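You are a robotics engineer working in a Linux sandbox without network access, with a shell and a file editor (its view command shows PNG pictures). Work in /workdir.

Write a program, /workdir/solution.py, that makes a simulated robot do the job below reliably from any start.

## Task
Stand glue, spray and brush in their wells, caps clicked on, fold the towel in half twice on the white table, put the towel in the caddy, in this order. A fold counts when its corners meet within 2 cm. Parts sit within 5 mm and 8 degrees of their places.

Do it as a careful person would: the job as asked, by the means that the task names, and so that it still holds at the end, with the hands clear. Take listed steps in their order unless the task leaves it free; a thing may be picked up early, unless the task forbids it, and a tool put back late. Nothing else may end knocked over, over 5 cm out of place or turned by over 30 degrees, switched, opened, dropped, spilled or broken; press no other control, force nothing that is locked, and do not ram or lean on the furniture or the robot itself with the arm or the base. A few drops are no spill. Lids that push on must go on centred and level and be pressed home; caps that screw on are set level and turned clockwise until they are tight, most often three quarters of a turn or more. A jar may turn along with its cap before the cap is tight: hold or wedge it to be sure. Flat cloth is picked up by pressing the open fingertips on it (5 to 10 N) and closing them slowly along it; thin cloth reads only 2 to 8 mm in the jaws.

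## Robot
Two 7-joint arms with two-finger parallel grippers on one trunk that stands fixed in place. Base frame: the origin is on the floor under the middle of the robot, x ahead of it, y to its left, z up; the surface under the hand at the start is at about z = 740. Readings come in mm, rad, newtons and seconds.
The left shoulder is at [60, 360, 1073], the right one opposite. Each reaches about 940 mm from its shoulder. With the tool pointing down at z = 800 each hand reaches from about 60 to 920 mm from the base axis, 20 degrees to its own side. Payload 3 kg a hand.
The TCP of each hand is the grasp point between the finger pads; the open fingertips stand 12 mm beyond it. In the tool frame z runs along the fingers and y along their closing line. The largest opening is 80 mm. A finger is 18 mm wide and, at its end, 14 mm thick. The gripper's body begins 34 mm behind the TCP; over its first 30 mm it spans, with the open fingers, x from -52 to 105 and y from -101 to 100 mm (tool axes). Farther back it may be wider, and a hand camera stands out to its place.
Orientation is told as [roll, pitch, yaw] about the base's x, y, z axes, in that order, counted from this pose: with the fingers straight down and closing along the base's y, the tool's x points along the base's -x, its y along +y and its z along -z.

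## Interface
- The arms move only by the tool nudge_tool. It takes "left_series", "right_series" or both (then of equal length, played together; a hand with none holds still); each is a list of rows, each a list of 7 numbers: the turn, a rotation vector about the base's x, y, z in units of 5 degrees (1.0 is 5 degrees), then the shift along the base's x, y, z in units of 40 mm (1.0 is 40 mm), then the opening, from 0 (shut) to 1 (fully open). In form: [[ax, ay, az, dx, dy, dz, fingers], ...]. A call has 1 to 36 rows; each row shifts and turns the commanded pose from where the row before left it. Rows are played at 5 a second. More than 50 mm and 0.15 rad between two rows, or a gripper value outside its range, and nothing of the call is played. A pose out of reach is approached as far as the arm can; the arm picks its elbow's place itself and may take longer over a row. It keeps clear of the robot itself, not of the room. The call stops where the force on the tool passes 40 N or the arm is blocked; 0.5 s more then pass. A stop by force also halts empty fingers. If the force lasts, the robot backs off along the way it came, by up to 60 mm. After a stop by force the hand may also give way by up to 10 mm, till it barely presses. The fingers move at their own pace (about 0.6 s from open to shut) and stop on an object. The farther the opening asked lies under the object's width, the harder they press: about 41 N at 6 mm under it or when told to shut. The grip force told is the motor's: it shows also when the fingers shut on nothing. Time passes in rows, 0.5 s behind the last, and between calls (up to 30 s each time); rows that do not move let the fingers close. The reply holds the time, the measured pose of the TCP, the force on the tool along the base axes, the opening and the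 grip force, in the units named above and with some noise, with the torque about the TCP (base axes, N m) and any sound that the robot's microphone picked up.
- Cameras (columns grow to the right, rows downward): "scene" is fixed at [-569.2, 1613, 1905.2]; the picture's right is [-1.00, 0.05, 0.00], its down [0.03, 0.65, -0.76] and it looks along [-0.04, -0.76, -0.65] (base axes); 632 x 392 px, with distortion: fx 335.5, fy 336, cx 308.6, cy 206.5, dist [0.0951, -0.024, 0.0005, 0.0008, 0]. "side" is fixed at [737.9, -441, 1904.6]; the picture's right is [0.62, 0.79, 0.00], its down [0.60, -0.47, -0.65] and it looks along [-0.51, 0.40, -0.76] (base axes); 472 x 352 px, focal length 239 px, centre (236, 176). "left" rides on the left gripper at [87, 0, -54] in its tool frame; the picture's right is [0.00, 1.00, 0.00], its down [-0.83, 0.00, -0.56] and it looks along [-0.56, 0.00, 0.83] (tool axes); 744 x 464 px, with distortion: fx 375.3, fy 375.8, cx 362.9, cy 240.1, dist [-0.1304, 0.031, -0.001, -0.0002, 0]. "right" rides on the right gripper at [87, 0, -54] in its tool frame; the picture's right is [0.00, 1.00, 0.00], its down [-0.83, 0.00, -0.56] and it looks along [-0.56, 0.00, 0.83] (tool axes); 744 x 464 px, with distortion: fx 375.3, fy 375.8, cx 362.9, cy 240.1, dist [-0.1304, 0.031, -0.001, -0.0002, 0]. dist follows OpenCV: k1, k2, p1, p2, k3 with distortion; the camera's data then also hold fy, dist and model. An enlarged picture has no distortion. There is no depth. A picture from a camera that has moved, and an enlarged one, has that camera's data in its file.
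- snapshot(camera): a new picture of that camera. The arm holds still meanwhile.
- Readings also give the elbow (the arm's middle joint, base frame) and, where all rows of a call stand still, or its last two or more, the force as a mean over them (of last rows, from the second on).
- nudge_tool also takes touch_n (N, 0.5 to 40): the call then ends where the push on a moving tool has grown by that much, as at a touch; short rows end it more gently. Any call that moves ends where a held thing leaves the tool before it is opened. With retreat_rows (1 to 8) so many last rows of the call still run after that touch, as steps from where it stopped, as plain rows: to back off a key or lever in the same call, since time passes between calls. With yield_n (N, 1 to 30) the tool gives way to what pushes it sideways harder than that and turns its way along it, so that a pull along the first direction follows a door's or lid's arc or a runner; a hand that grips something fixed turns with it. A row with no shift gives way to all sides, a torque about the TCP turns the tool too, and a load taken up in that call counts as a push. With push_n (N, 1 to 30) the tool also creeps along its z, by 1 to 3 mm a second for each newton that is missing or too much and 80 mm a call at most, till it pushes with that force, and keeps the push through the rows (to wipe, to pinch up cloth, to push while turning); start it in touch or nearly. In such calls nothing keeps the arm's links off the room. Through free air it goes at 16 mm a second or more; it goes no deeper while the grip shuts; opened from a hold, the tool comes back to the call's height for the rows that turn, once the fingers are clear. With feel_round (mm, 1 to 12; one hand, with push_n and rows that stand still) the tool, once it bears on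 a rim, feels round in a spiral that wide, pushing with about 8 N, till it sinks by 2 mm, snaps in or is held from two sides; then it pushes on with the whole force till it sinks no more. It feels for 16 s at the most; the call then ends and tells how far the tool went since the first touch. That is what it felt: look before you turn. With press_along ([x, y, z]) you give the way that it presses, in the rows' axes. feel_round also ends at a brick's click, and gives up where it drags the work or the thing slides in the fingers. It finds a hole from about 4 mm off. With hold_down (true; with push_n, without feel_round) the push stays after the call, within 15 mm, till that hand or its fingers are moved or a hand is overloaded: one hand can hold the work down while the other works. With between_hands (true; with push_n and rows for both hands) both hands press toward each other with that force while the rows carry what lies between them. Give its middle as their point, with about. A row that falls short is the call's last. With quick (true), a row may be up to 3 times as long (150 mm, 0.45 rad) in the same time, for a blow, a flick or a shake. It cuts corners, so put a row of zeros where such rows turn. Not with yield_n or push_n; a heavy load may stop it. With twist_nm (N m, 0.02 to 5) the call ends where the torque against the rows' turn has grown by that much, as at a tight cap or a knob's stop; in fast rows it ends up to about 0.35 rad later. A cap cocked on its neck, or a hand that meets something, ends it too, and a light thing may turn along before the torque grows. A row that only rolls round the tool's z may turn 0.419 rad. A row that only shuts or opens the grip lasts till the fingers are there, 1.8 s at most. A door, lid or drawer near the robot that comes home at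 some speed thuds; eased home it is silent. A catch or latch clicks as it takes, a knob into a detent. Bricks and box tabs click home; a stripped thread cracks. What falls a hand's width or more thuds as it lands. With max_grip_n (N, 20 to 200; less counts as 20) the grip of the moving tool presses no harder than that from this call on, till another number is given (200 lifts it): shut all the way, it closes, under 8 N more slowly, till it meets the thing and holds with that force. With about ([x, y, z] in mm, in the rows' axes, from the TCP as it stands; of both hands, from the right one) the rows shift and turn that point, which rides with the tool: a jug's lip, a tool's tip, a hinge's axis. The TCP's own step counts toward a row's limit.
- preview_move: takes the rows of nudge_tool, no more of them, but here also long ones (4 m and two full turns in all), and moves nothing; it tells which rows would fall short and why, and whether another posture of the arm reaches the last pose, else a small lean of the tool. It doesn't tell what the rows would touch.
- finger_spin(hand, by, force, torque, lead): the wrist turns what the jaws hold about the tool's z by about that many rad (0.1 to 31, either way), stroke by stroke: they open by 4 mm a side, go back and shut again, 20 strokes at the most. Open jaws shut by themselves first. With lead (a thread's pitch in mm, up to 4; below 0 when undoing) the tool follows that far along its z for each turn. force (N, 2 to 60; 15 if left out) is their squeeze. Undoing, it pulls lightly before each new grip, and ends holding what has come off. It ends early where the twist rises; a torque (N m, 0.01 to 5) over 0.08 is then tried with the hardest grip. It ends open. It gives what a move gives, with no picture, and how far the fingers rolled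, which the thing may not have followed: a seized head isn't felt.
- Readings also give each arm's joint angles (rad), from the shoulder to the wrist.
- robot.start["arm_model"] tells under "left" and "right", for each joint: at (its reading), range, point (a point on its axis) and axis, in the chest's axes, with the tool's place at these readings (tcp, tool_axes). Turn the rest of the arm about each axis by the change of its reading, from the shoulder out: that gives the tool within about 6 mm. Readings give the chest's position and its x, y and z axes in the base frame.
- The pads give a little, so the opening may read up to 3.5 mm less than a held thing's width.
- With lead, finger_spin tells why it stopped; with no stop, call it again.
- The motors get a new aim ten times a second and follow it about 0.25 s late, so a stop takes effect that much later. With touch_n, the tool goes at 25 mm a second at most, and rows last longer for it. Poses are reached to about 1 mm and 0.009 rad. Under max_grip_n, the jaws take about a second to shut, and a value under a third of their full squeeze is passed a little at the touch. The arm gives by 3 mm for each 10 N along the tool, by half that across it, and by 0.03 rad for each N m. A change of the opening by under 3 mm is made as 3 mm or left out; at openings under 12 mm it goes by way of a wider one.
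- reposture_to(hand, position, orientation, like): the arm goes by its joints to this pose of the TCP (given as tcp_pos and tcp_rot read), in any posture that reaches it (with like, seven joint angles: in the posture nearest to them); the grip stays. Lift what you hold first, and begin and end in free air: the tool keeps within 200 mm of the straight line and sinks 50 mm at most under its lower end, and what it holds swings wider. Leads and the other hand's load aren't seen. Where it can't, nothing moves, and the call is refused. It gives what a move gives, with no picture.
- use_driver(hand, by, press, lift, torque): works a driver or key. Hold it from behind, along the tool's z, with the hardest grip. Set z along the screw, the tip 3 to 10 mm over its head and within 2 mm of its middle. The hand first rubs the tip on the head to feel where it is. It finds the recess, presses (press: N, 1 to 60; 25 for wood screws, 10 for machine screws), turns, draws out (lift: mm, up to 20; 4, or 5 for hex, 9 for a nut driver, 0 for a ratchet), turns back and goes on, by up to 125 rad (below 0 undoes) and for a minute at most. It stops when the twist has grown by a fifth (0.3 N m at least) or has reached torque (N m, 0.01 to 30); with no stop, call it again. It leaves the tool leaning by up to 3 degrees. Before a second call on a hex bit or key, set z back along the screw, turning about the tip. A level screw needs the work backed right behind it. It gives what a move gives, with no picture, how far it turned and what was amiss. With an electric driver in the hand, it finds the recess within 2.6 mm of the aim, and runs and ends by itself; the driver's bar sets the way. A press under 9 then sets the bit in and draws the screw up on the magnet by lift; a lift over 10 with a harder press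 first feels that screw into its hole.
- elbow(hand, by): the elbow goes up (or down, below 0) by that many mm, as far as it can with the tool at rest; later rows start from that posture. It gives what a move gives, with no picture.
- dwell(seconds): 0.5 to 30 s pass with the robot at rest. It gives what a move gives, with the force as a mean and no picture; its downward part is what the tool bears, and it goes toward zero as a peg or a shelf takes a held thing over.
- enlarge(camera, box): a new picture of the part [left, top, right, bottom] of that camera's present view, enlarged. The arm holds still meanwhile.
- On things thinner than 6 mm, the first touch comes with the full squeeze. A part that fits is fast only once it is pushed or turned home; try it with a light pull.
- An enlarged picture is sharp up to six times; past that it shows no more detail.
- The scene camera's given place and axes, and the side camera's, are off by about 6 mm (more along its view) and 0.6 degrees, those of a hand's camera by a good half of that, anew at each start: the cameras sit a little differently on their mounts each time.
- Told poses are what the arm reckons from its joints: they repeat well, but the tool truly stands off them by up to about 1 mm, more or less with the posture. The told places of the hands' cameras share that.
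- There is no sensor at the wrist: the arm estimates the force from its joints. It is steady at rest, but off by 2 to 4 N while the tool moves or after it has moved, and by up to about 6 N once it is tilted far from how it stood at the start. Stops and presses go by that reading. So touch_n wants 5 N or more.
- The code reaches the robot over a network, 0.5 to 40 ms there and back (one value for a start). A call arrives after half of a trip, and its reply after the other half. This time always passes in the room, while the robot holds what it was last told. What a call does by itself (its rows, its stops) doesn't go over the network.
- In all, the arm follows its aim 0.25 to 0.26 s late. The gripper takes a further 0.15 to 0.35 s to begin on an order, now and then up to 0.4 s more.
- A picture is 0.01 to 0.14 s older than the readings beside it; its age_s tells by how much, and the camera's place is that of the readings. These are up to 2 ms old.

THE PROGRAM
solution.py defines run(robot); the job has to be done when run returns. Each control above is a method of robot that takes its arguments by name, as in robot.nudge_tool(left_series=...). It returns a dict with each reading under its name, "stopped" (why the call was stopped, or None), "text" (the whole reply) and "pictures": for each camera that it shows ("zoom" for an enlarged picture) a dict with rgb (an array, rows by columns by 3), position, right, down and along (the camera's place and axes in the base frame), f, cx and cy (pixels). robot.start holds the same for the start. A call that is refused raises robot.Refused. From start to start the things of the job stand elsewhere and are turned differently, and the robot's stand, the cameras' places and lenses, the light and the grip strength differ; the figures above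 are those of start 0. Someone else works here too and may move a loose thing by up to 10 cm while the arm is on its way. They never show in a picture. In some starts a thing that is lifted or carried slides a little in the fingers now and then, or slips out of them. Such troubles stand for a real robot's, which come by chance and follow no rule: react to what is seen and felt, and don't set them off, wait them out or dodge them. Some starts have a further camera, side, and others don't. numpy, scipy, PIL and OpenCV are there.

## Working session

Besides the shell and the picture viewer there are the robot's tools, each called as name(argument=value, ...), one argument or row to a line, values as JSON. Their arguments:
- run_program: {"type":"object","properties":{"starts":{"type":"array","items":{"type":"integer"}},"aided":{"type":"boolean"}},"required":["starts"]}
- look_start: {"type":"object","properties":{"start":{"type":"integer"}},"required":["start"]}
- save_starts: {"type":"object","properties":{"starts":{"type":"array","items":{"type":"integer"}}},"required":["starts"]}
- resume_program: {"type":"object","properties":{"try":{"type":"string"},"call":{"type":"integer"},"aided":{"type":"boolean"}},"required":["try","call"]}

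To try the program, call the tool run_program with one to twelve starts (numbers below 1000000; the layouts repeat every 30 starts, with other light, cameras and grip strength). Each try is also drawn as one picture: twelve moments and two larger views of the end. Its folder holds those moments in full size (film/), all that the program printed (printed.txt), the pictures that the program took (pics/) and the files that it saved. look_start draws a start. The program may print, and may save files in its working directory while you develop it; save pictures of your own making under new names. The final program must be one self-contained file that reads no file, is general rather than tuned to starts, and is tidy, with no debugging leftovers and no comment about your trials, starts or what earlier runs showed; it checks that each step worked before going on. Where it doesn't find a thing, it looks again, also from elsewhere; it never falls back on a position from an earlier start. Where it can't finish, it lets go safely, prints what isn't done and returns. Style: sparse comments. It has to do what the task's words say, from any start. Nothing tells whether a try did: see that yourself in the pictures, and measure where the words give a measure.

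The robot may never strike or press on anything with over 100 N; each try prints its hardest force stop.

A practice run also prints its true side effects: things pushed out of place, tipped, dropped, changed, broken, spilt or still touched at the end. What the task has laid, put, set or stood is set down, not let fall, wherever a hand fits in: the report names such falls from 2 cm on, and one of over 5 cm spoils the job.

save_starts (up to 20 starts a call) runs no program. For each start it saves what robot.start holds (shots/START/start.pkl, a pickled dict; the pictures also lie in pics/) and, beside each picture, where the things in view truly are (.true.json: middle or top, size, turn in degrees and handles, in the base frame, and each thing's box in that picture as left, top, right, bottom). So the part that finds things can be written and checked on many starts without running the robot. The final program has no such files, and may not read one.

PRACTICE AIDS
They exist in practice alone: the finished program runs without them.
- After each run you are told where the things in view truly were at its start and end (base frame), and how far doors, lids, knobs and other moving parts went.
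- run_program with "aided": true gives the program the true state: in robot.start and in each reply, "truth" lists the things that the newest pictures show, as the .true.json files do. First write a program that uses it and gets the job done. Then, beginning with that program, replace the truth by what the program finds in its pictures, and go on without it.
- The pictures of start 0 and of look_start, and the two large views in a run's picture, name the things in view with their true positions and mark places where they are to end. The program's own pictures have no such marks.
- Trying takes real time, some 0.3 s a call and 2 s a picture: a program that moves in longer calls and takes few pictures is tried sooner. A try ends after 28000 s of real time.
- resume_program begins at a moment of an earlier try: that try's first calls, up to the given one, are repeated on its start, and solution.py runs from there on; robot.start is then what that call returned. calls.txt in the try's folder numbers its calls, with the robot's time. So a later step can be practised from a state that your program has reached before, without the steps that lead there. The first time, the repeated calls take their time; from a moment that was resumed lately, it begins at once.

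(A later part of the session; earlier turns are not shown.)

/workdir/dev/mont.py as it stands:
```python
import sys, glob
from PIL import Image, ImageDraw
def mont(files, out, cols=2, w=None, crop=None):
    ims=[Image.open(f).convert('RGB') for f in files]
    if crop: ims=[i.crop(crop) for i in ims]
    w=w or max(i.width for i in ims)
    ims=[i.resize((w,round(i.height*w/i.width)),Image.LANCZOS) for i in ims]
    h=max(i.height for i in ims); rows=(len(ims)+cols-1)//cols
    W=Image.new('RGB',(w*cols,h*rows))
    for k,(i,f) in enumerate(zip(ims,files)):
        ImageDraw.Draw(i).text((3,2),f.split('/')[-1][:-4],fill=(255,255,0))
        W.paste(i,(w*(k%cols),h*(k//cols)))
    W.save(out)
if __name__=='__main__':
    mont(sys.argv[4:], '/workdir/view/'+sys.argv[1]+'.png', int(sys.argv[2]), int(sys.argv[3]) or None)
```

```bash
cd /workdir; for r in 061 062; do grep -E "^(VAR|NIP|C |REL|NOTE|CAN)|!!|preview" runs/${r}_start9/log.txt | sed 's/|.*!!/!!/' | cut -c1-250; done; python3 - <<'EOF'
import glob,sys
sys.path.insert(0,'dev')
from mont import mont
mont(sorted(glob.glob('runs/06[12]_start9/pic_*')),'view/m.png',3,400,(70,20,670,460))
EOF
```

```text
VAR 0 {'jaw': 80}
NIP {'l': 5.1, 'r': 5.6} [(4.1, 36.0), (3.5, 36.1)]
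C nipped [[487, -242, 743], [490, -247, 741], [488, -3, 741], [486, -6, 741]] spread 244 / 244 L [500, -124, 757] R [634, -123, 757] [4.1, 3.5]
REL hang spread 13 / 16 [[1, -3, 65], [9, 3, 57], [-1, -3, 63], [-2, 9, 67]] [4.1, 3.5]
REL rolled spread 18 / 26 [[-8, -2, 57], [6, -10, 54], [-6, 2, 66], [6, 4, 75]] [4.1, 3.7]
REL laid -1 45 spread 14 / 15 [[-8, 0, 1], [5, -6, 4], [-1, 6, 1], [1, 0, 4]] [4.1, 3.7]
REL rolled spread 24 / 27 [[-14, 2, 71], [2, -6, 60], [-2, 0, 55], [10, 0, 58]] [3.9, 3.5]
REL laid 1 45 spread 13 / 13 [[-2, 0, 7], [-4, -2, 4], [2, 0, 4], [8, 2, 3]] [3.9, 3.7]
REL rolled spread 17 / 18 [[-10, 0, 56], [0, -3, 52], [0, 0, 54], [8, 2, 62]] [3.9, 3.5]
REL laid -1 30 spread 15 / 15 [[-12, 2, 1], [-2, -1, 1], [3, 1, 2], [2, -1, 4]] [3.9, 3.7]
REL rolled spread 22 / 22 [[-12, 0, 57], [0, -2, 50], [0, 0, 50], [10, 2, 56]] [3.9, 3.5]
REL laid -1 0 spread 22 / 22 [[-16, 3, 1], [-3, -1, 1], [3, 1, 2], [5, -2, 3]] [3.9, 3.7]
REL rolled spread 21 / 21 [[-12, 1, 58], [0, -3, 51], [0, -1, 50], [8, 2, 57]] [3.9, 3.5]
REL laid 1 0 spread 22 / 22 [[-4, 0, 5], [-6, -2, 1], [4, 0, 3], [15, 6, 3]] [3.9, 3.7]
VAR 1 {'jaw': 60}
NIP {'l': 3.7, 'r': 4.3} [(4.1, 36.4), (3.0, 9.2)]
C nipped [[489, -249, 743], [492, -252, 741], [490, 14, 741], [489, 12, 741]] spread 266 / 266 L [499, -124, 757] R [634, -124, 757] [4.1, 3.0]
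REL hang spread 22 / 26 [[2, -11, 60], [6, -1, 55], [-2, 1, 38], [-4, 10, 46]] [4.1, 3.0]
REL rolled spread 16 / 21 [[-11, 2, 56], [1, -9, 53], [-1, -2, 38], [2, 3, 52]] [3.9, 3.0]
REL laid -1 45 spread 35 / 35 [[-20, 0, 1], [-7, -6, 1], [15, 0, 1], [7, 2, 1]] [3.9, 3.2]
REL rolled spread 10 / 34 [[-2, 0, 65], [2, -7, 53], [-2, 0, 31], [6, 3, 42]] [3.7, 3.0]
REL laid 1 45 spread 23 / 23 [[8, -1, 7], [0, -7, 6], [-14, 1, 6], [0, 6, 7]] [3.7, 3.2]
REL rolled spread 13 / 31 [[-2, 2, 55], [2, 0, 48], [-4, -11, 27], [4, 0, 47]] [3.7, 3.0]
REL laid -1 30 spread 45 / 45 [[-25, 4, 1], [-7, -3, 1], [19, -3, 1], [7, 3, 1]] [3.7, 3.2]
REL rolled spread 18 / 34 [[-3, 2, 54], [3, -2, 45], [-5, -10, 22], [8, 2, 40]] [3.7, 3.0]
REL laid -1 0 spread 47 / 47 [[-25, 3, 1], [-7, -4, 1], [22, -3, 1], [7, 7, 1]] [3.7, 3.2]
REL rolled spread 23 / 35 [[-3, 2, 55], [3, -2, 45], [-11, -12, 24], [6, 4, 40]] [3.7, 3.0]
REL laid 1 0 spread 29 / 29 [[2, 1, 7], [-2, -1, 7], [-22, -9, 8], [4, 4, 6]] [3.7, 3.0]
```

View /workdir/view/m.png

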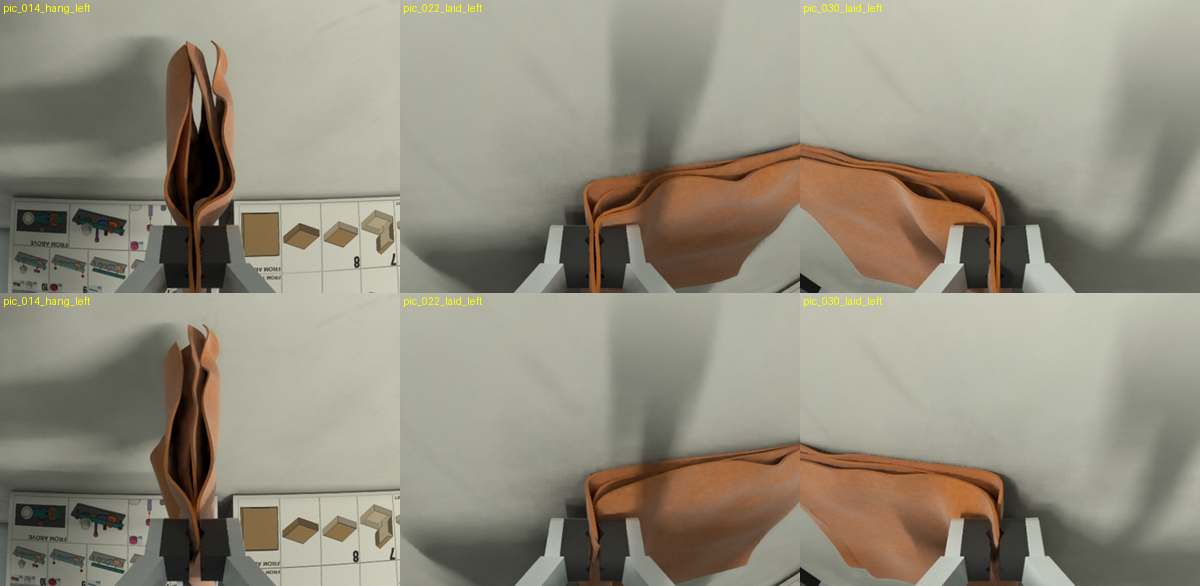

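```bash
cd /workdir; ls; ls src dev dev/old; wc -l src/* dev/*.py dev/old/*; cat dev/mk.sh
```

```text
dev
pics
runs
shots
solution.py
src
start0
view
dev:
an33.py
an33b.py
base0.py
cal0.py
counter
dbg.py
e1.py
e10.py
e11.py
e12.py
e13.py
e14.py
e15.py
e16.py
e17.py
e18.py
e19.py
e2.py
e20.py
e21.py
e22.py
e23.py
e24.py
e25.py
e26.py
e27.py
e28.py
e29.py
e3.py
e30.py
e31.py
e32.py
e33.py
e34.py
e35.py
e36.py
e37.py
e4.py
e5.py
e6.py
e7.py
e8.py
e9.py
fit0.py
fit1.py
fit2.py
fit3.py
hf.py
last.sh
layout.py
layout2.py
lg.sh
lib.py
lint.py
mk.sh
mont.py
old
rect.py
sm.py
t1.py
tips.py
tops.py
truth0.py
tw.py
tw2.py

dev/old:
a_base.py
b_view.py
c_things.py
d_stow.py
d_stow_v1.py
f_towel_v1.py

src:
a_base.py
b_view.py
c_things.py
d_bench.py
f_towel.py
g_fold.py
   249 src/a_base.py
   155 src/b_view.py
   298 src/c_things.py
    85 src/d_bench.py
   330 src/f_towel.py
    92 src/g_fold.py
    22 dev/an33.py
    15 dev/an33b.py
    35 dev/base0.py
    56 dev/cal0.py
    50 dev/dbg.py
    14 dev/e1.py
     7 dev/e10.py
    21 dev/e11.py
    18 dev/e12.py
     4 dev/e13.py
    22 dev/e14.py
    17 dev/e15.py
    25 dev/e16.py
    27 dev/e17.py
    20 dev/e18.py
    25 dev/e19.py
    23 dev/e2.py
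    24 dev/e20.py
    11 dev/e21.py
     7 dev/e22.py
    20 dev/e23.py
    25 dev/e24.py
    25 dev/e25.py
    13 dev/e26.py
    23 dev/e27.py
    13 dev/e28.py
     4 dev/e29.py
    20 dev/e3.py
    29 dev/e30.py
    26 dev/e31.py
    15 dev/e32.py
    20 dev/e33.py
    16 dev/e34.py
    17 dev/e35.py
    16 dev/e36.py
    16 dev/e37.py
    21 dev/e4.py
    22 dev/e5.py
    53 dev/e6.py
    16 dev/e7.py
   147 dev/e8.py
    28 dev/e9.py
    61 dev/fit0.py
    24 dev/fit1.py
    31 dev/fit2.py
    60 dev/fit3.py
    14 dev/hf.py
    10 dev/layout.py
    30 dev/layout2.py
    35 dev/lib.py
    20 dev/lint.py
    15 dev/mont.py
    13 dev/rect.py
    13 dev/sm.py
    15 dev/t1.py
    14 dev/tips.py
    14 dev/tops.py
    14 dev/truth0.py
    31 dev/tw.py
    72 dev/tw2.py
   227 dev/old/a_base.py
   120 dev/old/b_view.py
   319 dev/old/c_things.py
   354 dev/old/d_stow.py
   354 dev/old/d_stow_v1.py
   203 dev/old/f_towel_v1.py
  4300 total
#!/bin/bash
cd /workdir; cat src/*.py dev/dbg.py $(for n in "$@"; do echo dev/$n.py; done) > solution.py; python3 dev/lint.py solution.py
```

```bash
cd /workdir; cat src/a_base.py src/b_view.py
```

```text
"""Stow glue, spray and brush in the caddy, fold the towel twice and lay it in the tray."""
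import functools
import itertools
import math
import re

import cv2
import numpy as np
from scipy import ndimage
from scipy.optimize import least_squares
from scipy.spatial import cKDTree
from scipy.spatial.transform import Rotation

HANDS = ("left", "right")
SIDE = {"left": 1.0, "right": -1.0}
OTHER = {"left": "right", "right": "left"}
DOWN = np.diag([-1.0, 1.0, -1.0])
UP = np.array([0.0, 0.0, 1.0])
TABLE = 740.0
TIP = 12.0
FULL = 80.0
LENS = np.array([87.0, 0.0, -54.0])


class Failed(Exception):
    """A step that could not be brought about."""


# ---------------------------------------------------------------- geometry

def vec(*v):
    return np.array(v, float)


def norm(v):
    return float(np.linalg.norm(v))


def unit(v):
    return np.asarray(v, float) / max(norm(v), 1e-9)


def at(p, z):
    return vec(p[0], p[1], z)


def heading(v):
    return math.degrees(math.atan2(v[1], v[0]))


def toward(degrees):
    return vec(math.cos(math.radians(degrees)), math.sin(math.radians(degrees)), 0)


def wrap(degrees, period=360.0):
    return (degrees + period / 2) % period - period / 2


def turn(axis, degrees):
    return Rotation.from_rotvec(unit(axis) * degrees, degrees=True).as_matrix()


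def tool(yaw=0.0, tilt=0.0, roll=0.0):
    """Tool axes; a positive tilt swings the fingers toward the camera's side."""
    return Rotation.from_euler("xyz", [roll, tilt, yaw], degrees=True).as_matrix() @ DOWN


def twist(a, b):
    return Rotation.from_matrix(b @ a.T).as_rotvec()


def spun(rotvec):
    return Rotation.from_rotvec(rotvec).as_matrix()


def shoulder(h):
    return vec(60, 360 * SIDE[h], 1073)


def angles(h, p, axes):
    """Yaw, tilt and roll of a tool, the yaw counted within the range of that hand's wrist."""
    roll, tilt, yaw = Rotation.from_matrix(axes @ DOWN).as_euler("xyz", degrees=True)
    middle = heading(p - shoulder(h)) - 45 * SIDE[h]
    return vec(middle + wrap(yaw - middle), tilt, roll)


def stretch(h, p, axes):
    """How far the wrist has to be from the shoulder for this pose."""
    flange = p - 210 * axes[:, 2] - shoulder(h)
    along = flange @ axes[:, 2]
    return math.hypot(norm(flange - along * axes[:, 2]) - 88, along)


def within_reach(h, p, axes):
    middle = heading(p - shoulder(h)) - 45 * SIDE[h]
    return 218 < stretch(h, p, axes) < 692 and abs(angles(h, p, axes)[0] - middle) < 155


def sweep(h, start, end):
    """Poses that lead from one pose to another the way round that the wrist allows."""
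    a, b = angles(h, *start), angles(h, *end)
    count = max(1, math.ceil(max(abs(b - a)) / 40))
    return [(start[0] + f * (end[0] - start[0]), tool(*(a + f * (b - a)))) for f in np.linspace(0, 1, count + 1)[1:]]


def climb(score, start, steps, rounds):
    """Pattern search for the best score; the steps are halved after each round."""
    best, top = vec(*start), score(vec(*start))
    for moves in (np.diag(steps) / 2 ** k for k in range(rounds)):
        for _ in range(12):
            value, trial = max(((score(best + m), best + m) for m in (*moves, *-moves)), key=lambda t: t[0])
            if value <= top:
                break
            top, best = value, trial
    return best, top


# ---------------------------------------------------------------- motion

class Rig:
    """Absolute, straight moves on top of the robot's relative rows."""

    def __init__(self, robot):
        self.robot = robot
        self.read = robot.start
        self.aim, self.clicks = {}, 0
        self.jaw = {h: min(FULL, self.width(h)) for h in HANDS}
        self.cameras = {}
        for h in HANDS:
            self.sync(h)

    def pos(self, h):
        return vec(*self.read[h + "_tcp_pos"])

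    def axes(self, h):
        return Rotation.from_euler("xyz", self.read[h + "_tcp_rot"]).as_matrix() @ DOWN

    def pose(self, h):
        return self.pos(h), self.axes(h)

    def width(self, h):
        return float(self.read[h + "_gripper_width"])

    def force(self, h):
        return vec(*self.read[h + "_wrist_force"])

    def joints(self, h):
        return vec(*self.read[h + "_joint angles"])

    def sync(self, h):
        self.aim[h] = self.pose(h)

    def call(self, name, **args):
        reply = getattr(self.robot, name)(**args)
        if "left_tcp_pos" in reply:
            self.read = reply
        self.clicks += len(re.findall("heard:.*(?:snap|click)", reply["text"]))
        return reply

    def rows(self, legs, speed, spin):
        """Rows for legs of the form {hand: (position, axes, opening)}; None keeps a value."""
        hands = [h for h in HANDS if any(h in leg for leg in legs)]
        state = {h: (*self.aim[h], self.jaw[h]) for h in hands}
        rows = {h: [] for h in hands}
        for leg in legs:
            count, goal = leg.get("rows", 1), {}
            for h in hands:
                wish = (*leg.get(h, ()), None, None, None)
                goal[h] = tuple(old if new is None else new for old, new in zip(state[h], wish))
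                count = max(count, math.ceil(norm(goal[h][0] - state[h][0]) * 5 / leg.get("speed", speed) - 1e-6),
                            math.ceil(norm(twist(state[h][1], goal[h][1])) / spin - 1e-6))
            for h in hands:
                step = [*np.degrees(twist(state[h][1], goal[h][1])) / (5 * count),
                        *(goal[h][0] - state[h][0]) / (40 * count)]
                jaws = np.linspace(state[h][2], goal[h][2], count + 1)[1:] if leg.get("slow") else [goal[h][2]] * count
                rows[h] += [[*map(float, step), float(np.clip(j / FULL, 0, 1))] for j in jaws]
            state = goal
        return rows

    def play(self, legs, speed=230.0, spin=0.145, **options):
        """Runs the legs; returns why they were stopped, or None."""
        rows = self.rows(legs, speed, spin)
        total = len(next(iter(rows.values())))
        size = math.ceil(total / math.ceil(total / 36))
        for first in range(0, total, size):
            part = {h: r[first:first + size] for h, r in rows.items()}
            reply = self.call("nudge_tool", **{h + "_series": r for h, r in part.items()}, **options)
            stop = reply["stopped"] or ("out of reach" if "hand out of reach" in reply["text"] else None)
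            for h, r in part.items():
                p, axes = self.aim[h]
                for row in r:
                    p = p + 40 * vec(*row[3:6])
                    axes = Rotation.from_rotvec(5 * vec(*row[:3]), degrees=True).as_matrix() @ axes
                self.aim[h] = (p, axes)
                self.jaw[h] = FULL * (r[0] if stop else r[-1])[6]
                if norm(p - self.pos(h)) > 8 and not stop and "push_n" not in options: log('NOTE desync', h, (p - self.pos(h)).round())
                if stop or "push_n" in options or norm(p - self.pos(h)) > 8:
                    self.sync(h)
            if stop:
                return stop
        return None

    def move(self, h, p=None, axes=None, jaw=None, **options):
        return self.play([{h: (p, axes, jaw)}], **options)

    def shift(self, h, by, **options):
        return self.move(h, self.aim[h][0] + by, **options)

    def grip(self, h, jaw, **options):
        self.play([{h: (None, None, jaw)}], **options)
        return self.width(h)

    def wait(self, seconds):
        self.call("dwell", seconds=seconds)

    def can(self, legs):
        """Whether the arms could play the legs."""
        rows = self.rows(legs, 1e5, 10)
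        try:
            return "every row is in reach" in self.call("preview_move", **{h + "_series": r for h, r in rows.items()})["text"]
        except self.robot.Refused:
            return False

    def reaches(self, h, poses):
        return self.can([{h: pose} for pose in poses])

    def route(self, h, start, end, height):
        """Up to a height, across and down."""
        over = [(at(p, max(p[2], height)), axes) for p, axes in (start, end)]
        poses = [over[0], *sweep(h, *over), end]
        return [b for a, b in zip([start, *poses], poses) if norm(a[0] - b[0]) + norm(twist(a[1], b[1])) > 1e-4] or [end]

    def travel(self, h, p, axes, jaw=None, height=910.0, **options):
        legs = [{h: pose} for pose in self.route(h, self.aim[h], (p, axes), height)]
        legs[min(1, len(legs) - 1)][h] += (jaw,)
        stop = self.play(legs, **options)
        if stop:
            self.shift(h, 30 * UP, speed=60)
            raise Failed(f"the {h} hand was stopped on its way: {stop}")

    def park(self, h):
        self.travel(h, vec(330, 560 * SIDE[h], 1020), tool(), FULL)

    def look(self, h):
        self.wait(0.5)
        view = View(self.call("snapshot", camera=h)["pictures"][h])
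        if h not in self.cameras:
            self.cameras[h] = Camera(view, *self.pose(h))
        return self.cameras[h].placed(view, *self.pose(h), self.width(h))


# ---------------------------------------------------------------- pictures

class View:
    """A picture with its camera model."""

    def __init__(self, picture):
        self.rgb = np.ascontiguousarray(picture["rgb"][..., :3], dtype=np.uint8)
        self.eye = vec(*picture["position"])
        self.axes = Rotation.from_matrix(np.array([picture[k] for k in ("right", "down", "along")]).T).as_matrix()
        self.lens = np.array([[picture["f"], 0, picture["cx"]], [0, picture.get("fy", picture["f"]), picture["cy"]], [0, 0, 1]])
        self.dist = vec(*picture.get("dist", [0] * 5))
        self.open = np.ones(self.rgb.shape[:2], bool)
        self.image = balanced(self.rgb)
        self.tones = tones(self.image)

    def project(self, points):
        q = (np.asarray(points, float) - self.eye) @ self.axes
        depth = np.maximum(q[..., 2], 1e-3)
        x, y = np.clip(q[..., 0] / depth, -2, 2), np.clip(q[..., 1] / depth, -2, 2)
        k1, k2, p1, p2, k3 = self.dist
        r = x * x + y * y
        gain = 1 + r * (k1 + r * (k2 + r * k3))
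        u = x * gain + 2 * p1 * x * y + p2 * (r + 2 * x * x)
        v = y * gain + p1 * (r + 2 * y * y) + 2 * p2 * x * y
        return np.stack([self.lens[0, 0] * u + self.lens[0, 2], self.lens[1, 1] * v + self.lens[1, 2]], -1)

    def rays(self, pixels):
        pixels = np.asarray(pixels, float).reshape(-1, 1, 2)
        flat = cv2.undistortPointsIter(pixels, self.lens, self.dist, None, None, (cv2.TERM_CRITERIA_COUNT, 20, 0))
        return np.c_[flat.reshape(-1, 2), np.ones(len(flat))] @ self.axes.T

    def on_level(self, pixels, z):
        rays = self.rays(pixels)
        return self.eye + rays * ((z - self.eye[2]) / rays[:, 2:])

    def sample(self, image, points, outside=0):
        uv = self.project(points).astype(np.float32)
        return cv2.remap(image, uv[..., 0], uv[..., 1], cv2.INTER_LINEAR, borderValue=outside)

    def edges(self, pixels, normals, reach, hidden=None, rising=False):
        """The sharpest edge near each pixel along its normal, and whether there is one."""
        steps = np.arange(-reach - 2, reach + 2.01, 0.25)
        grid = (pixels[:, None] + normals[:, None] * steps[:, None]).astype(np.float32)
        profile = cv2.remap(np.sqrt(self.image), grid[..., 0], grid[..., 1], cv2.INTER_CUBIC)
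        slope = 4 * ndimage.gaussian_filter1d(profile, 3, axis=1, order=1)[:, 8:-8]
        sharp = slope.sum(2) / 3 ** 0.5 if rising else np.linalg.norm(slope, axis=2)
        best = sharp.argmax(1)
        clear = (self.open if hidden is None else self.open & ~hidden).astype(np.uint8)
        seen = cv2.remap(clear, grid[..., 0], grid[..., 1], cv2.INTER_NEAREST).all(1)
        found = seen & (best > 0) & (best < sharp.shape[1] - 1) & (sharp.max(1) > 0.025)
        return pixels + normals * steps[8:-8][best][:, None], found, seen


class Camera:
    """A hand camera, whose true seat on the gripper is found from the outline of the open pads."""

    PADS = np.array([(6.7, s * (40 + d), 11.4, 0, -1) for s in (-1, 1) for d in (2, 3.5, 5, 6.5, 8)]
                    + [(x, s * 40, z, -s, 0) for s in (-1, 1)
                       for x, z in ((-4.4, 11.4), (-5.6, 10.9), (-6.5, 10.2), (-7.1, 9.2), (-7.6, 8.1))])
    SPREAD = vec(2.2, 2.2, 4.2, 0.0035, 0.0035, 0.0035)

    def __init__(self, view, p, axes):
        self.told, self.errors = ((view.eye - p) @ axes, axes.T @ view.axes), []

    def seat(self, view, error, p=np.zeros(3), axes=np.eye(3)):
        eye, own = self.told
        view.eye, view.axes = p + axes @ (eye + own @ error[:3]), axes @ own @ spun(error[3:])
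        return view

    def calibrate(self, view):
        light, normals = np.log(view.image.max(2) + 0.05), self.PADS[:, 3:]

        def pads(q):
            return self.seat(view, q * self.SPREAD).project(self.PADS[:, :3])

        def contrast(q):
            inner, outer = (ndimage.map_coordinates(light, (pads(q) + d * normals).T[::-1], order=1) for d in (-5, 5))
            return np.minimum(outer - inner, 0.5).sum() - 0.5 * np.sum(inner > -0.7) - 0.05 * q @ q

        q = max((0.8 * vec(*q, 0, 0, 0) for q in itertools.product(range(-5, 6), repeat=3)), key=contrast)
        for reach in (8, 4):
            edges, found, _ = view.edges(pads(q), normals, reach, rising=True)

            def misfit(z):
                return np.sum((pads(z) - edges) * normals, 1)[found]

            q = least_squares(lambda z: np.r_[2 * np.arcsinh(misfit(z)), z], q).x
        if np.sum(abs(misfit(q)) < 0.8) >= 18:
            self.errors.append(q * self.SPREAD)

    def placed(self, view, p, axes, opening):
        """The view from where the camera truly is, with the fingers masked."""
        if opening > FULL - 1 and len(self.errors) < 3:
            self.calibrate(view)
        self.seat(view, np.median(self.errors or [np.zeros(6)], axis=0), p, axes)
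        half = max(opening / 2 - 2.5, 0)
        (left, v), (right, _) = view.project(p + np.array([[11, -half, 13], [11, half, 13]]) @ axes.T).astype(int)
        view.open[max(v - 4, 0):, :left + 1] = view.open[max(v - 4, 0):, right:] = False
        return view


class Chart:
    """A level grid on the table: rows run along x, columns along y."""

    def __init__(self, low, high, cell):
        self.low, self.cell = vec(*low[:2]), cell
        self.x, self.y = np.meshgrid(np.arange(low[0], high[0], cell), np.arange(low[1], high[1], cell), indexing="ij")

    def points(self, z):
        return np.dstack([self.x, self.y, np.full(self.x.shape, z)])

    def place(self, contour):
        return self.low + self.cell * np.asarray(contour, float).reshape(-1, 2)[:, ::-1]

    def index(self, places):
        return np.round((np.asarray(places)[..., :2] - self.low) / self.cell).astype(int)


def balanced(rgb):
    """The picture with its bright, dull parts (the table) made neutral grey of level 1."""
    image = rgb.astype(np.float32)
    top, low = image.max(2), image.min(2)
    dull = (top - low < 0.3 * top) & (top < 250)
    if dull.sum() < 500:
        return image / 160
    bright = dull & (top >= np.percentile(top[dull], 55))
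    return image / np.median(image[bright], axis=0)


def tones(image):
    """Masks of the colours that matter."""
    r, g, b = np.moveaxis(cv2.GaussianBlur(image, (0, 0), 0.7), -1, 0) + 0.01
    top, low = np.maximum.reduce([r, g, b]), np.minimum.reduce([r, g, b])
    return {
        "blue": (b > 1.45 * r) & (b > 1.2 * g) & (g > 1.1 * r),
        "purple": (r > 1.06 * g) & (b > 1.35 * g) & (b > 1.1 * r),
        "green": (g > 1.5 * r) & (g > 0.95 * b),
        "red": (r > 1.9 * g) & (r > 1.6 * b) & (g < 1.2 * b),
        "yellow": (g > 1.3 * b) & (g > 0.55 * r) & (g < 1.1 * r),
        "orange": (b < 0.62 * r) & (g < 0.74 * r) & (g - b > 0.05 * r),
        "white": (low > 0.72 * top) & (top > 0.3),
    }


def blobs(mask, least):
    count, labels, stats, _ = cv2.connectedComponentsWithStats(mask.astype(np.uint8), connectivity=4)
    order = sorted(range(1, count), key=lambda k: -stats[k, cv2.CC_STAT_AREA])
    return [labels == k for k in order if stats[k, cv2.CC_STAT_AREA] >= least]


def outline(mask):
    contours, _ = cv2.findContours(mask.astype(np.uint8), cv2.RETR_EXTERNAL, cv2.CHAIN_APPROX_NONE)
    return max(contours, key=len).reshape(-1, 2)
```

```bash
cd /workdir; cat src/c_things.py src/d_bench.py
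```

```text
# ---------------------------------------------------------------- the caddy

FLOOR, RIM, BLOCK = 744.0, 762.0, 772.0
WELLS = {"glue": (-70.0, 143.0, 13.5), "spray": (0.0, 143.0, 17.0), "brush": (70.0, 143.0, 10.4)}


def caddy_edges():
    """Points on the caddy's upper edges, their dark-to-bright normals, and which belong to wells."""
    rays = np.array([toward(a) for a in range(0, 360, 9)])
    points = [vec(x, y, BLOCK) + r * rays for x, y, r in WELLS.values()]
    normals = [rays] * 3
    sides = [((-100, 170, BLOCK), (100, 170, BLOCK), 90, 30), ((-100, -110, RIM), (100, -110, RIM), -90, 20)]
    for x, out in ((110, 0), (-110, 180)):
        sides += [((x, 112, BLOCK), (x, 164, BLOCK), out, 10), ((x, -100, RIM), (x, 90, RIM), out, 20)]
    for a, b, out, count in sides:
        points.append(np.linspace(a, b, count))
        normals.append(np.tile(toward(out), (count, 1)))
    points = np.vstack(points)
    return points, np.vstack(normals), np.arange(len(points)) < 3 * len(rays)


class Caddy:
    """The caddy at x, y (the middle of its tray) and yaw; a fourth value lifts it."""

    POINTS, NORMALS, IN_WELL = caddy_edges()

    def __init__(self, pose):
        self.pose = vec(*pose[:3])
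        self.origin, self.axes = vec(pose[0], pose[1], pose[3] if len(pose) > 3 else 0), turn(UP, pose[2])
        self.points, self.normals = self.place(self.POINTS), self.NORMALS @ self.axes.T

    def place(self, local):
        return np.asarray(local, float) @ self.axes.T + self.origin

    def well(self, name):
        return self.place((*WELLS[name][:2], FLOOR))

    def level(self, points, margin=0.0):
        """Height of the caddy or the table under the points."""
        x, y, _ = np.moveaxis((points - self.origin) @ self.axes, -1, 0)
        inside = (abs(x) < 110 + margin) & (abs(y - 30) < 140 + margin)
        return np.select([~inside, y > 106 - margin, np.maximum(abs(x), abs(y)) > 104 - margin], [TABLE, BLOCK, RIM], FLOOR)

    def contrast(self, view, light, gap):
        rise = [view.sample(light, (self.points + d * self.normals)[None], np.nan)[0] for d in (-gap, gap)]
        return float(np.nan_to_num(np.clip(rise[1] - rise[0], -0.2, 0.7)).mean())

    def snapped(self, view):
        """The pose nearby that suits this picture best, as a first guess for its edges."""
        light = np.where(view.open, np.log(view.image.mean(2) + 0.05), np.nan).astype(np.float32)
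        pose = vec(*self.pose, 0)
        for gap, steps in ((8, (4, 4, 2, 4)), (4, (2, 2, 1, 4)), (1.5, (1, 1, 0.5, 2))):
            pose, value = climb(lambda q: Caddy(q).contrast(view, light, gap), pose, steps, 2)
        return Caddy(pose), value

    def observe(self, view, reach, hidden=None):
        pixels = view.project(self.points)
        along = view.project(self.points + np.cross(UP, self.normals)) - pixels
        normals = along[:, ::-1] * (1, -1) / (np.linalg.norm(along, axis=1, keepdims=True) + 1e-9)
        normals *= np.sign(np.sum(normals * (view.project(self.points + self.normals) - pixels), 1))[:, None]
        edges, found, seen = view.edges(pixels, normals, reach, hidden, rising=True)
        skyline = self.IN_WELL | (np.sum((view.eye - self.points) * self.normals, 1) < 0)
        return edges, normals, found & skyline, seen & skyline

    def misfit(self, view, observed):
        edges, normals, found, _ = observed
        return np.sum((view.project(self.points) - edges) * normals, 1)[found]

    def refined(self, view):
        """The caddy as this picture has it, or None if it isn't about here."""
        caddy = self.snapped(view)[0]
        for reach in (5, 3, 2):
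            observed = caddy.observe(view, reach)
            fit = least_squares(lambda q: np.r_[Caddy(q).misfit(view, observed), 0.05 * (q - caddy.pose)], caddy.pose,
                                loss="cauchy", f_scale=0.2 * reach)
            caddy = Caddy(fit.x)
        good = np.sum(abs(caddy.misfit(view, observed)) < 1.2)
        return caddy if good > max(25, 0.3 * observed[3].sum()) else None

    def centred(self, view, name, hidden):
        """The caddy shifted so that one well fits a close picture, or None if the well isn't there."""
        caddy, own = self, np.arange(len(self.points)) // 40 == list(WELLS).index(name)
        for reach in (8, 4, 2):
            edges, normals, found, seen = caddy.observe(view, reach, hidden)
            observed = edges, normals, found & own, seen
            fit = least_squares(lambda d: np.r_[Caddy(caddy.pose + (*d, 0)).misfit(view, observed), 0.3 * d], (0.0, 0.0),
                                loss="soft_l1", f_scale=0.2 * reach)
            caddy = Caddy(caddy.pose + (*fit.x, 0))
        good = np.sum(abs(caddy.misfit(view, observed)) < 1.2)
        log('  well', good, np.sum(seen & own), (caddy.pose - self.pose).round(1))
        return caddy if good >= max(10, 0.6 * np.sum(seen & own)) else None


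def find_caddy(view):
    chart = Chart((100, -700), (950, 800), 2.0)
    blue = view.sample((view.tones["blue"] & view.open).astype(np.uint8), chart.points(RIM))
    for blob in blobs(cv2.morphologyEx(blue, cv2.MORPH_CLOSE, np.ones((5, 5))), 4000)[:2]:
        middle, _, angle = cv2.minAreaRect(chart.place(outline(blob)).astype(np.float32))
        guesses = [Caddy((*(middle - 30 * toward(yaw + 90)[:2]), yaw)) for yaw in angle + np.arange(0, 360, 90)]
        caddy, value = max((guess.snapped(view) for guess in guesses), key=lambda t: t[1])
        if value > 0.3:
            return caddy
    return None


# ---------------------------------------------------------------- loose things

def drum(radius, low, high):
    return np.array([at(radius * toward(a), z) for z in (low, high) for a in range(0, 360, 10)])


def slab(width, depth, low, high):
    return np.array(list(itertools.product((-width / 2, width / 2), (-depth / 2, depth / 2), (low, high))), float)


# Convex parts stacked along z from the foot; the longest one gives a thing its colour.
PARTS = {
    "glue": [("white", drum(13, 1.4, 8.2)), ("purple", drum(13.35, 8.2, 61.5)), ("white", drum(13, 61.5, 64)),
             ("white", drum(10.6, 64, 77)), ("white", drum(9, 77, 83.5))],
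    "spray": [("white", drum(16.5, 1.4, 8)), ("green", drum(16.85, 8, 65.4)), ("white", drum(16.5, 65.4, 70)),
              ("white", drum(13.5, 70, 81.4)), ("white", drum(7, 81.4, 96))],
    "brush": [("red", slab(15, 15.2, 0, 75)), ("red", slab(15.2, 29.6, 75, 86.7)), ("yellow", slab(11.5, 26.5, 86.7, 103))],
    "glue cap": [("purple", drum(13, 0, 26.8))],
    "spray cap": [("green", drum(16.4, 0, 32))],
}
SHOULDERS = {"glue": 64.0, "spray": 70.0}


class Thing:
    """A loose thing with its foot at p; the third of its axes runs up through it."""

    def __init__(self, name, p, axes=None, parts=None):
        self.name, self.p, self.axes = name, p, np.eye(3) if axes is None else axes
        self.parts = parts or PARTS[name]
        self.colour, body = max(self.parts, key=lambda part: np.ptp(part[1][:, 2]))
        self.radius, self.middle = body[:, 1].max(), body[:, 2].mean()
        self.height = self.parts[-1][1][:, 2].max()

    def place(self, local):
        return np.asarray(local, float) @ self.axes.T + self.p

    def lean(self):
        return math.degrees(math.acos(np.clip(self.axes[2, 2], -1, 1)))

    def moved(self, by, pivot):
        spin = spun(by[3:])
        return Thing(self.name, pivot + by[:3] + spin @ (self.p - pivot), spin @ self.axes, self.parts)

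    def carried(self, start, end):
        """Where it is once the hand that holds it has gone from one pose to another."""
        return self.moved(np.r_[end[0] - start[0], twist(start[1], end[1])], start[0])

    def discs(self):
        """Level discs (x, y, top, radius) that cover it from above."""
        rows = []
        for _, corners in self.parts:
            radius = np.hypot(corners[:, 0], corners[:, 1]).max()
            for z in np.linspace(corners[:, 2].min(), corners[:, 2].max(), 2 + int(np.ptp(corners[:, 2]) / 8)):
                rows.append([*self.place((0, 0, z)) + UP * radius * math.sin(math.radians(self.lean())), radius])
        return np.array(rows)

    def hulls(self, view):
        """Colour, corners and their pixels for each part's outline, from the farthest part to the nearest."""
        eye = (view.eye - self.p) @ self.axes[:, 2]
        hulls = []
        for colour, corners in sorted(self.parts, key=lambda part: -max(part[1][:, 2].min() - eye, eye - part[1][:, 2].max())):
            pixels = view.project(self.place(corners))
            keep = cv2.convexHull(pixels.astype(np.float32), returnPoints=False)[:, 0]
            hulls.append((colour, corners[keep], pixels[keep]))
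        return hulls

    def paint(self, view, hulls=None):
        """Each pixel's part, counted from 1 in the order of the hulls."""
        canvas = np.zeros(view.open.shape, np.uint8)
        for k, (_, _, pixels) in enumerate(hulls or self.hulls(view)):
            cv2.fillConvexPoly(canvas, np.round(16 * pixels).astype(np.int32), k + 1, shift=4)
        return canvas

    def match(self, view, hidden):
        """How many pixels speak for this pose, less those against it, and how many could."""
        hulls = self.hulls(view)
        canvas = self.paint(view, hulls)
        u, v, w, h = cv2.boundingRect(canvas)
        box = np.s_[v:v + h, u:u + w]
        canvas = canvas[box] * (view.open[box] & ~hidden[box])
        score = most = 0.0
        # A glossy label loses its colour when it is seen along its length.
        facing = norm(np.cross(unit(view.eye - self.place((0, 0, self.middle))), self.axes[:, 2]))
        sure = np.clip(2.5 * facing - 0.6, 0.1, 1) if self.name in ("glue", "spray") else 1.0
        for k, (colour, _, _) in enumerate(hulls):
            hits = view.tones[colour][box][canvas == k + 1]
            gain, loss = {"white": (0.5, 0.7), "yellow": (1.0, 0.3)}.get(colour, (1.0, sure))
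            score += gain * hits.sum() - loss * (~hits).sum()
            most += gain * (hits.sum() + min(loss / gain, 1) * (~hits).sum())
        return score, most

    def contour(self, view):
        """Own points, pixels and outward normals along the visible borders between colours."""
        hulls = self.hulls(view)
        canvas = self.paint(view, hulls)
        colours = np.array([""] + [hull[0] for hull in hulls])
        points, normals = [], []
        for k, (colour, corners, pixels) in enumerate(hulls):
            for a, b, pa, pb in zip(corners, np.roll(corners, -1, 0), pixels, np.roll(pixels, -1, 0)):
                count = max(1, round(norm(pb - pa) / 4))
                normal = unit((pb - pa)[::-1] * (1, -1))
                normal *= np.sign(normal @ (pa - pixels.mean(0)))
                for f in (np.arange(count) + 0.5) / count:
                    inner, outer = (np.round(pa + f * (pb - pa) + d * normal).astype(int)[::-1] for d in (-1.5, 2))
                    if all((0 <= i).all() and (i < canvas.shape).all() for i in (inner, outer)):
                        beside = canvas[tuple(outer)]
                        if canvas[tuple(inner)] == k + 1 and beside <= k and colours[beside] != colour:
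                            points.append(a + f * (b - a))
                            normals.append(normal)
        return np.reshape(points, (-1, 3)), np.reshape(normals, (-1, 2))

    def refined(self, view, moves, pivot, hidden=None, span=(-1, 200)):
        """The pose that fits the edges within a span of its height; each of the moves is a likely shift and turn."""
        q = np.zeros(len(moves))
        for reach in (5, 3, 2):
            now = self.moved(q @ moves, pivot)
            points, normals = now.contour(view)
            within = (points[:, 2] > span[0]) & (points[:, 2] < span[1])
            if within.sum() < 8:
                break
            points, normals = points[within], normals[within]
            edges, found, _ = view.edges(view.project(now.place(points)), normals, reach, hidden)
            weight = 2 * math.sqrt(15 / max(found.sum(), 15))

            def misfit(z):
                pixels = view.project(self.moved(z @ moves, pivot).place(points))
                return np.r_[weight * np.arcsinh(np.sum((pixels - edges) * normals, 1)[found]), z]

            q = least_squares(misfit, q).x
        return self.moved(q @ moves, pivot)


def agreement(thing, views, hidden):
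    score, most = np.sum([thing.match(view, mask) for view, mask in zip(views, hidden)], 0)
    return score / max(most, 150)


def covered(view, things):
    mask = np.zeros(view.open.shape, np.uint8)
    for thing in things:
        mask |= thing.paint(view)
    return cv2.dilate(mask, np.ones((5, 5))) > 0


def stowed(name, caddy, capped=False, yaw=0.0):
    """What shows of a thing that stands in its well."""
    parts = [(colour, np.maximum(corners, (-99, -99, BLOCK - FLOOR))) for colour, corners in PARTS[name]
             if corners[:, 2].max() > BLOCK - FLOOR and not (capped and corners[:, 2].max() > SHOULDERS[name])]
    if capped:
        parts += [(colour, corners + SHOULDERS[name] * UP) for colour, corners in PARTS[name + " cap"]]
    return Thing(name, caddy.well(name), turn(UP, yaw), parts)


def resting(name, caddy, q):
    """A thing whose coloured middle is over q: upright, or lying with its top toward q[2]."""
    thing = Thing(name, at(q, 0))
    ground = float(caddy.level(thing.p))
    if len(q) == 2:
        sunk = name in WELLS and any(norm(at(caddy.well(w), 0) - thing.p) < 6 for w in WELLS)
        return Thing(name, at(q, FLOOR if sunk else ground))
    along = toward(q[2])
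    ground = TABLE if ground == TABLE else FLOOR
    return Thing(name, at(q, ground + thing.radius) - thing.middle * along,
                 np.column_stack([UP, np.cross(along, UP), along]))


def find_thing(name, views, caddy, others):
    """The resting pose that suits the views best, or None."""
    hidden = [covered(view, others) for view in views]
    model = Thing(name, np.zeros(3))

    def score(q):
        thing = resting(name, caddy, q)
        return sum(thing.match(view, mask)[0] for view, mask in zip(views, hidden))

    starts = []
    for view, mask in zip(views, hidden):
        for blob in blobs(view.tones[model.colour] & view.open & ~mask, 120)[:6]:
            pixel = np.argwhere(blob).mean(0)[::-1]
            upright, flat = (view.on_level(pixel, FLOOR + z)[0, :2] for z in (model.middle, model.radius))
            if norm(flat - caddy.pose[:2]) < 450:
                along = max(range(0, 360, 15), key=lambda a: score([*flat, a]))
                for a in (along, along + 180):
                    starts.append(max(([*flat + d * toward(a)[:2], a] for d in range(-20, 21, 5)), key=score))
                starts += [upright] * (name != "brush")
    fits = [climb(score, q, (4, 4, 10)[:len(q)], 3) for q in sorted(starts, key=score)[-6:]]
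    if not fits:
        return None
    q, _ = max(fits, key=lambda fit: fit[1] * (1.04 if len(fit[0]) == 2 else 1))
    thing = resting(name, caddy, q)
    return thing if agreement(thing, views, hidden) > 0.45 else None


# ---------------------------------------------------------------- the table and what is on it

ORDER = ("glue", "spray", "brush", "glue cap", "spray cap")


@functools.cache
def hand_points(opening):
    """Points on the skin of the fingers, gripper, camera and wrist, in the tool's axes."""
    near = opening / 2
    boxes = [(-32, 32, -101, 101, -105, -34), (-53, -30, -19, 19, -82, -43), (30, 105, -22, 22, -80, -40),
             (-50, 50, -50, 50, -260, -105)]
    for s in (-1, 1):
        boxes += [(-9, 9, s * near, s * (near + 14), -10, TIP), (-11, 11, s * near, s * (near + 27), -34, -10)]
    points = []
    for box in boxes:
        lines = [np.linspace(a, b, 2 + int(abs(b - a) / 14)) for a, b in zip(box[::2], box[1::2])]
        grid = np.stack(np.meshgrid(*lines, indexing="ij"), -1)
        skin = np.ones(grid.shape[:3], bool)
        skin[1:-1, 1:-1, 1:-1] = False
        points.append(grid[skin])
    return np.vstack(points)


def table_limits(view):
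    """The table's near edge and where other things begin on its far and right sides, or None."""
    light = cv2.GaussianBlur(np.log(view.image.mean(2) + 0.05), (0, 0), 1.2)
    smooth = cv2.erode(((np.hypot(*np.gradient(light)) < 0.025) & view.tones["white"] & view.open).astype(np.uint8), None)
    chart = Chart(view.eye[:2] - (350, 600), view.eye[:2] + (550, 300), 4.0)
    level = chart.points(TABLE)
    found = blobs(cv2.morphologyEx(view.sample(smooth, level), cv2.MORPH_OPEN, np.ones((3, 3))), 10000)
    if not found:
        return None
    bare = found[0]
    ahead = np.where(bare, chart.x, np.nan)[:, (abs(chart.y[0] - view.eye[1]) < 80) & bare.any(0)]
    near, far = np.median(np.nanmin(ahead, 0)) - 5, np.median(np.nanmax(ahead, 0)) + 5
    towel = ndimage.binary_dilation(view.sample(view.tones["orange"].astype(np.uint8), level), iterations=8)
    unseen = ndimage.binary_dilation(view.sample(view.open.astype(np.uint8), level) == 0, iterations=4)
    taken = ndimage.binary_opening(~bare & ~towel & ~unseen, iterations=3) & (abs(chart.x - near - 220) < 180)
    right = chart.y[taken & (chart.y < view.eye[1] - 120)].max(initial=chart.y.min())
    return (near, far, right) if far - near > 450 else None


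class Bench:
    """What is known of the table, the caddy and its things."""

    def __init__(self, rig):
        self.rig, self.caddy = rig, None
        self.near = self.far = self.right = None
        self.done, self.loose = set(), {}

    def standing(self):
        return {name: stowed(name, self.caddy, name + " cap" in self.done) for name in WELLS if name in self.done}

    def things(self, but=None):
        return [thing for name, thing in (self.standing() | self.loose).items() if name != but]

    def headroom(self, points, things, margin=3.0):
        """How far the points stay above whatever is under them."""
        under = np.maximum.reduce([self.caddy.level(points, margin), 825 * (points[:, 1] < self.right + margin),
                                   np.minimum(TABLE + 1.4 * (points[:, 0] + margin - self.far), 1015)])
        low = points[:, 2] < 900
        if things and low.any():
            discs = np.vstack([thing.discs() for thing in things])
            over = np.linalg.norm(points[low, None, :2] - discs[:, :2], axis=2) < discs[:, 3] + margin + 5
            under[low] = np.maximum(under[low], (over * discs[:, 2]).max(1))
        return float((points[:, 2] - under).min())

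    def room(self, pose, opening, things, margin=3.0):
        return self.headroom(pose[0] + hand_points(opening) @ pose[1].T, things, margin)

    def overlook(self, h, p, height, yaw):
        """A picture from straight above a place."""
        axes = tool(yaw, 25)
        self.rig.travel(h, at(p, TABLE + height) - axes @ LENS, axes, FULL, height=880)
        return self.rig.look(h)

    def measure_table(self):
        for x, y in ((490, -230), (450, -300), (560, -150)):
            limits = table_limits(self.overlook("right", (x, y), 580, 0))
            if limits:
                self.near, self.far, self.right = limits
                return
        raise Failed("the table was not found")
```

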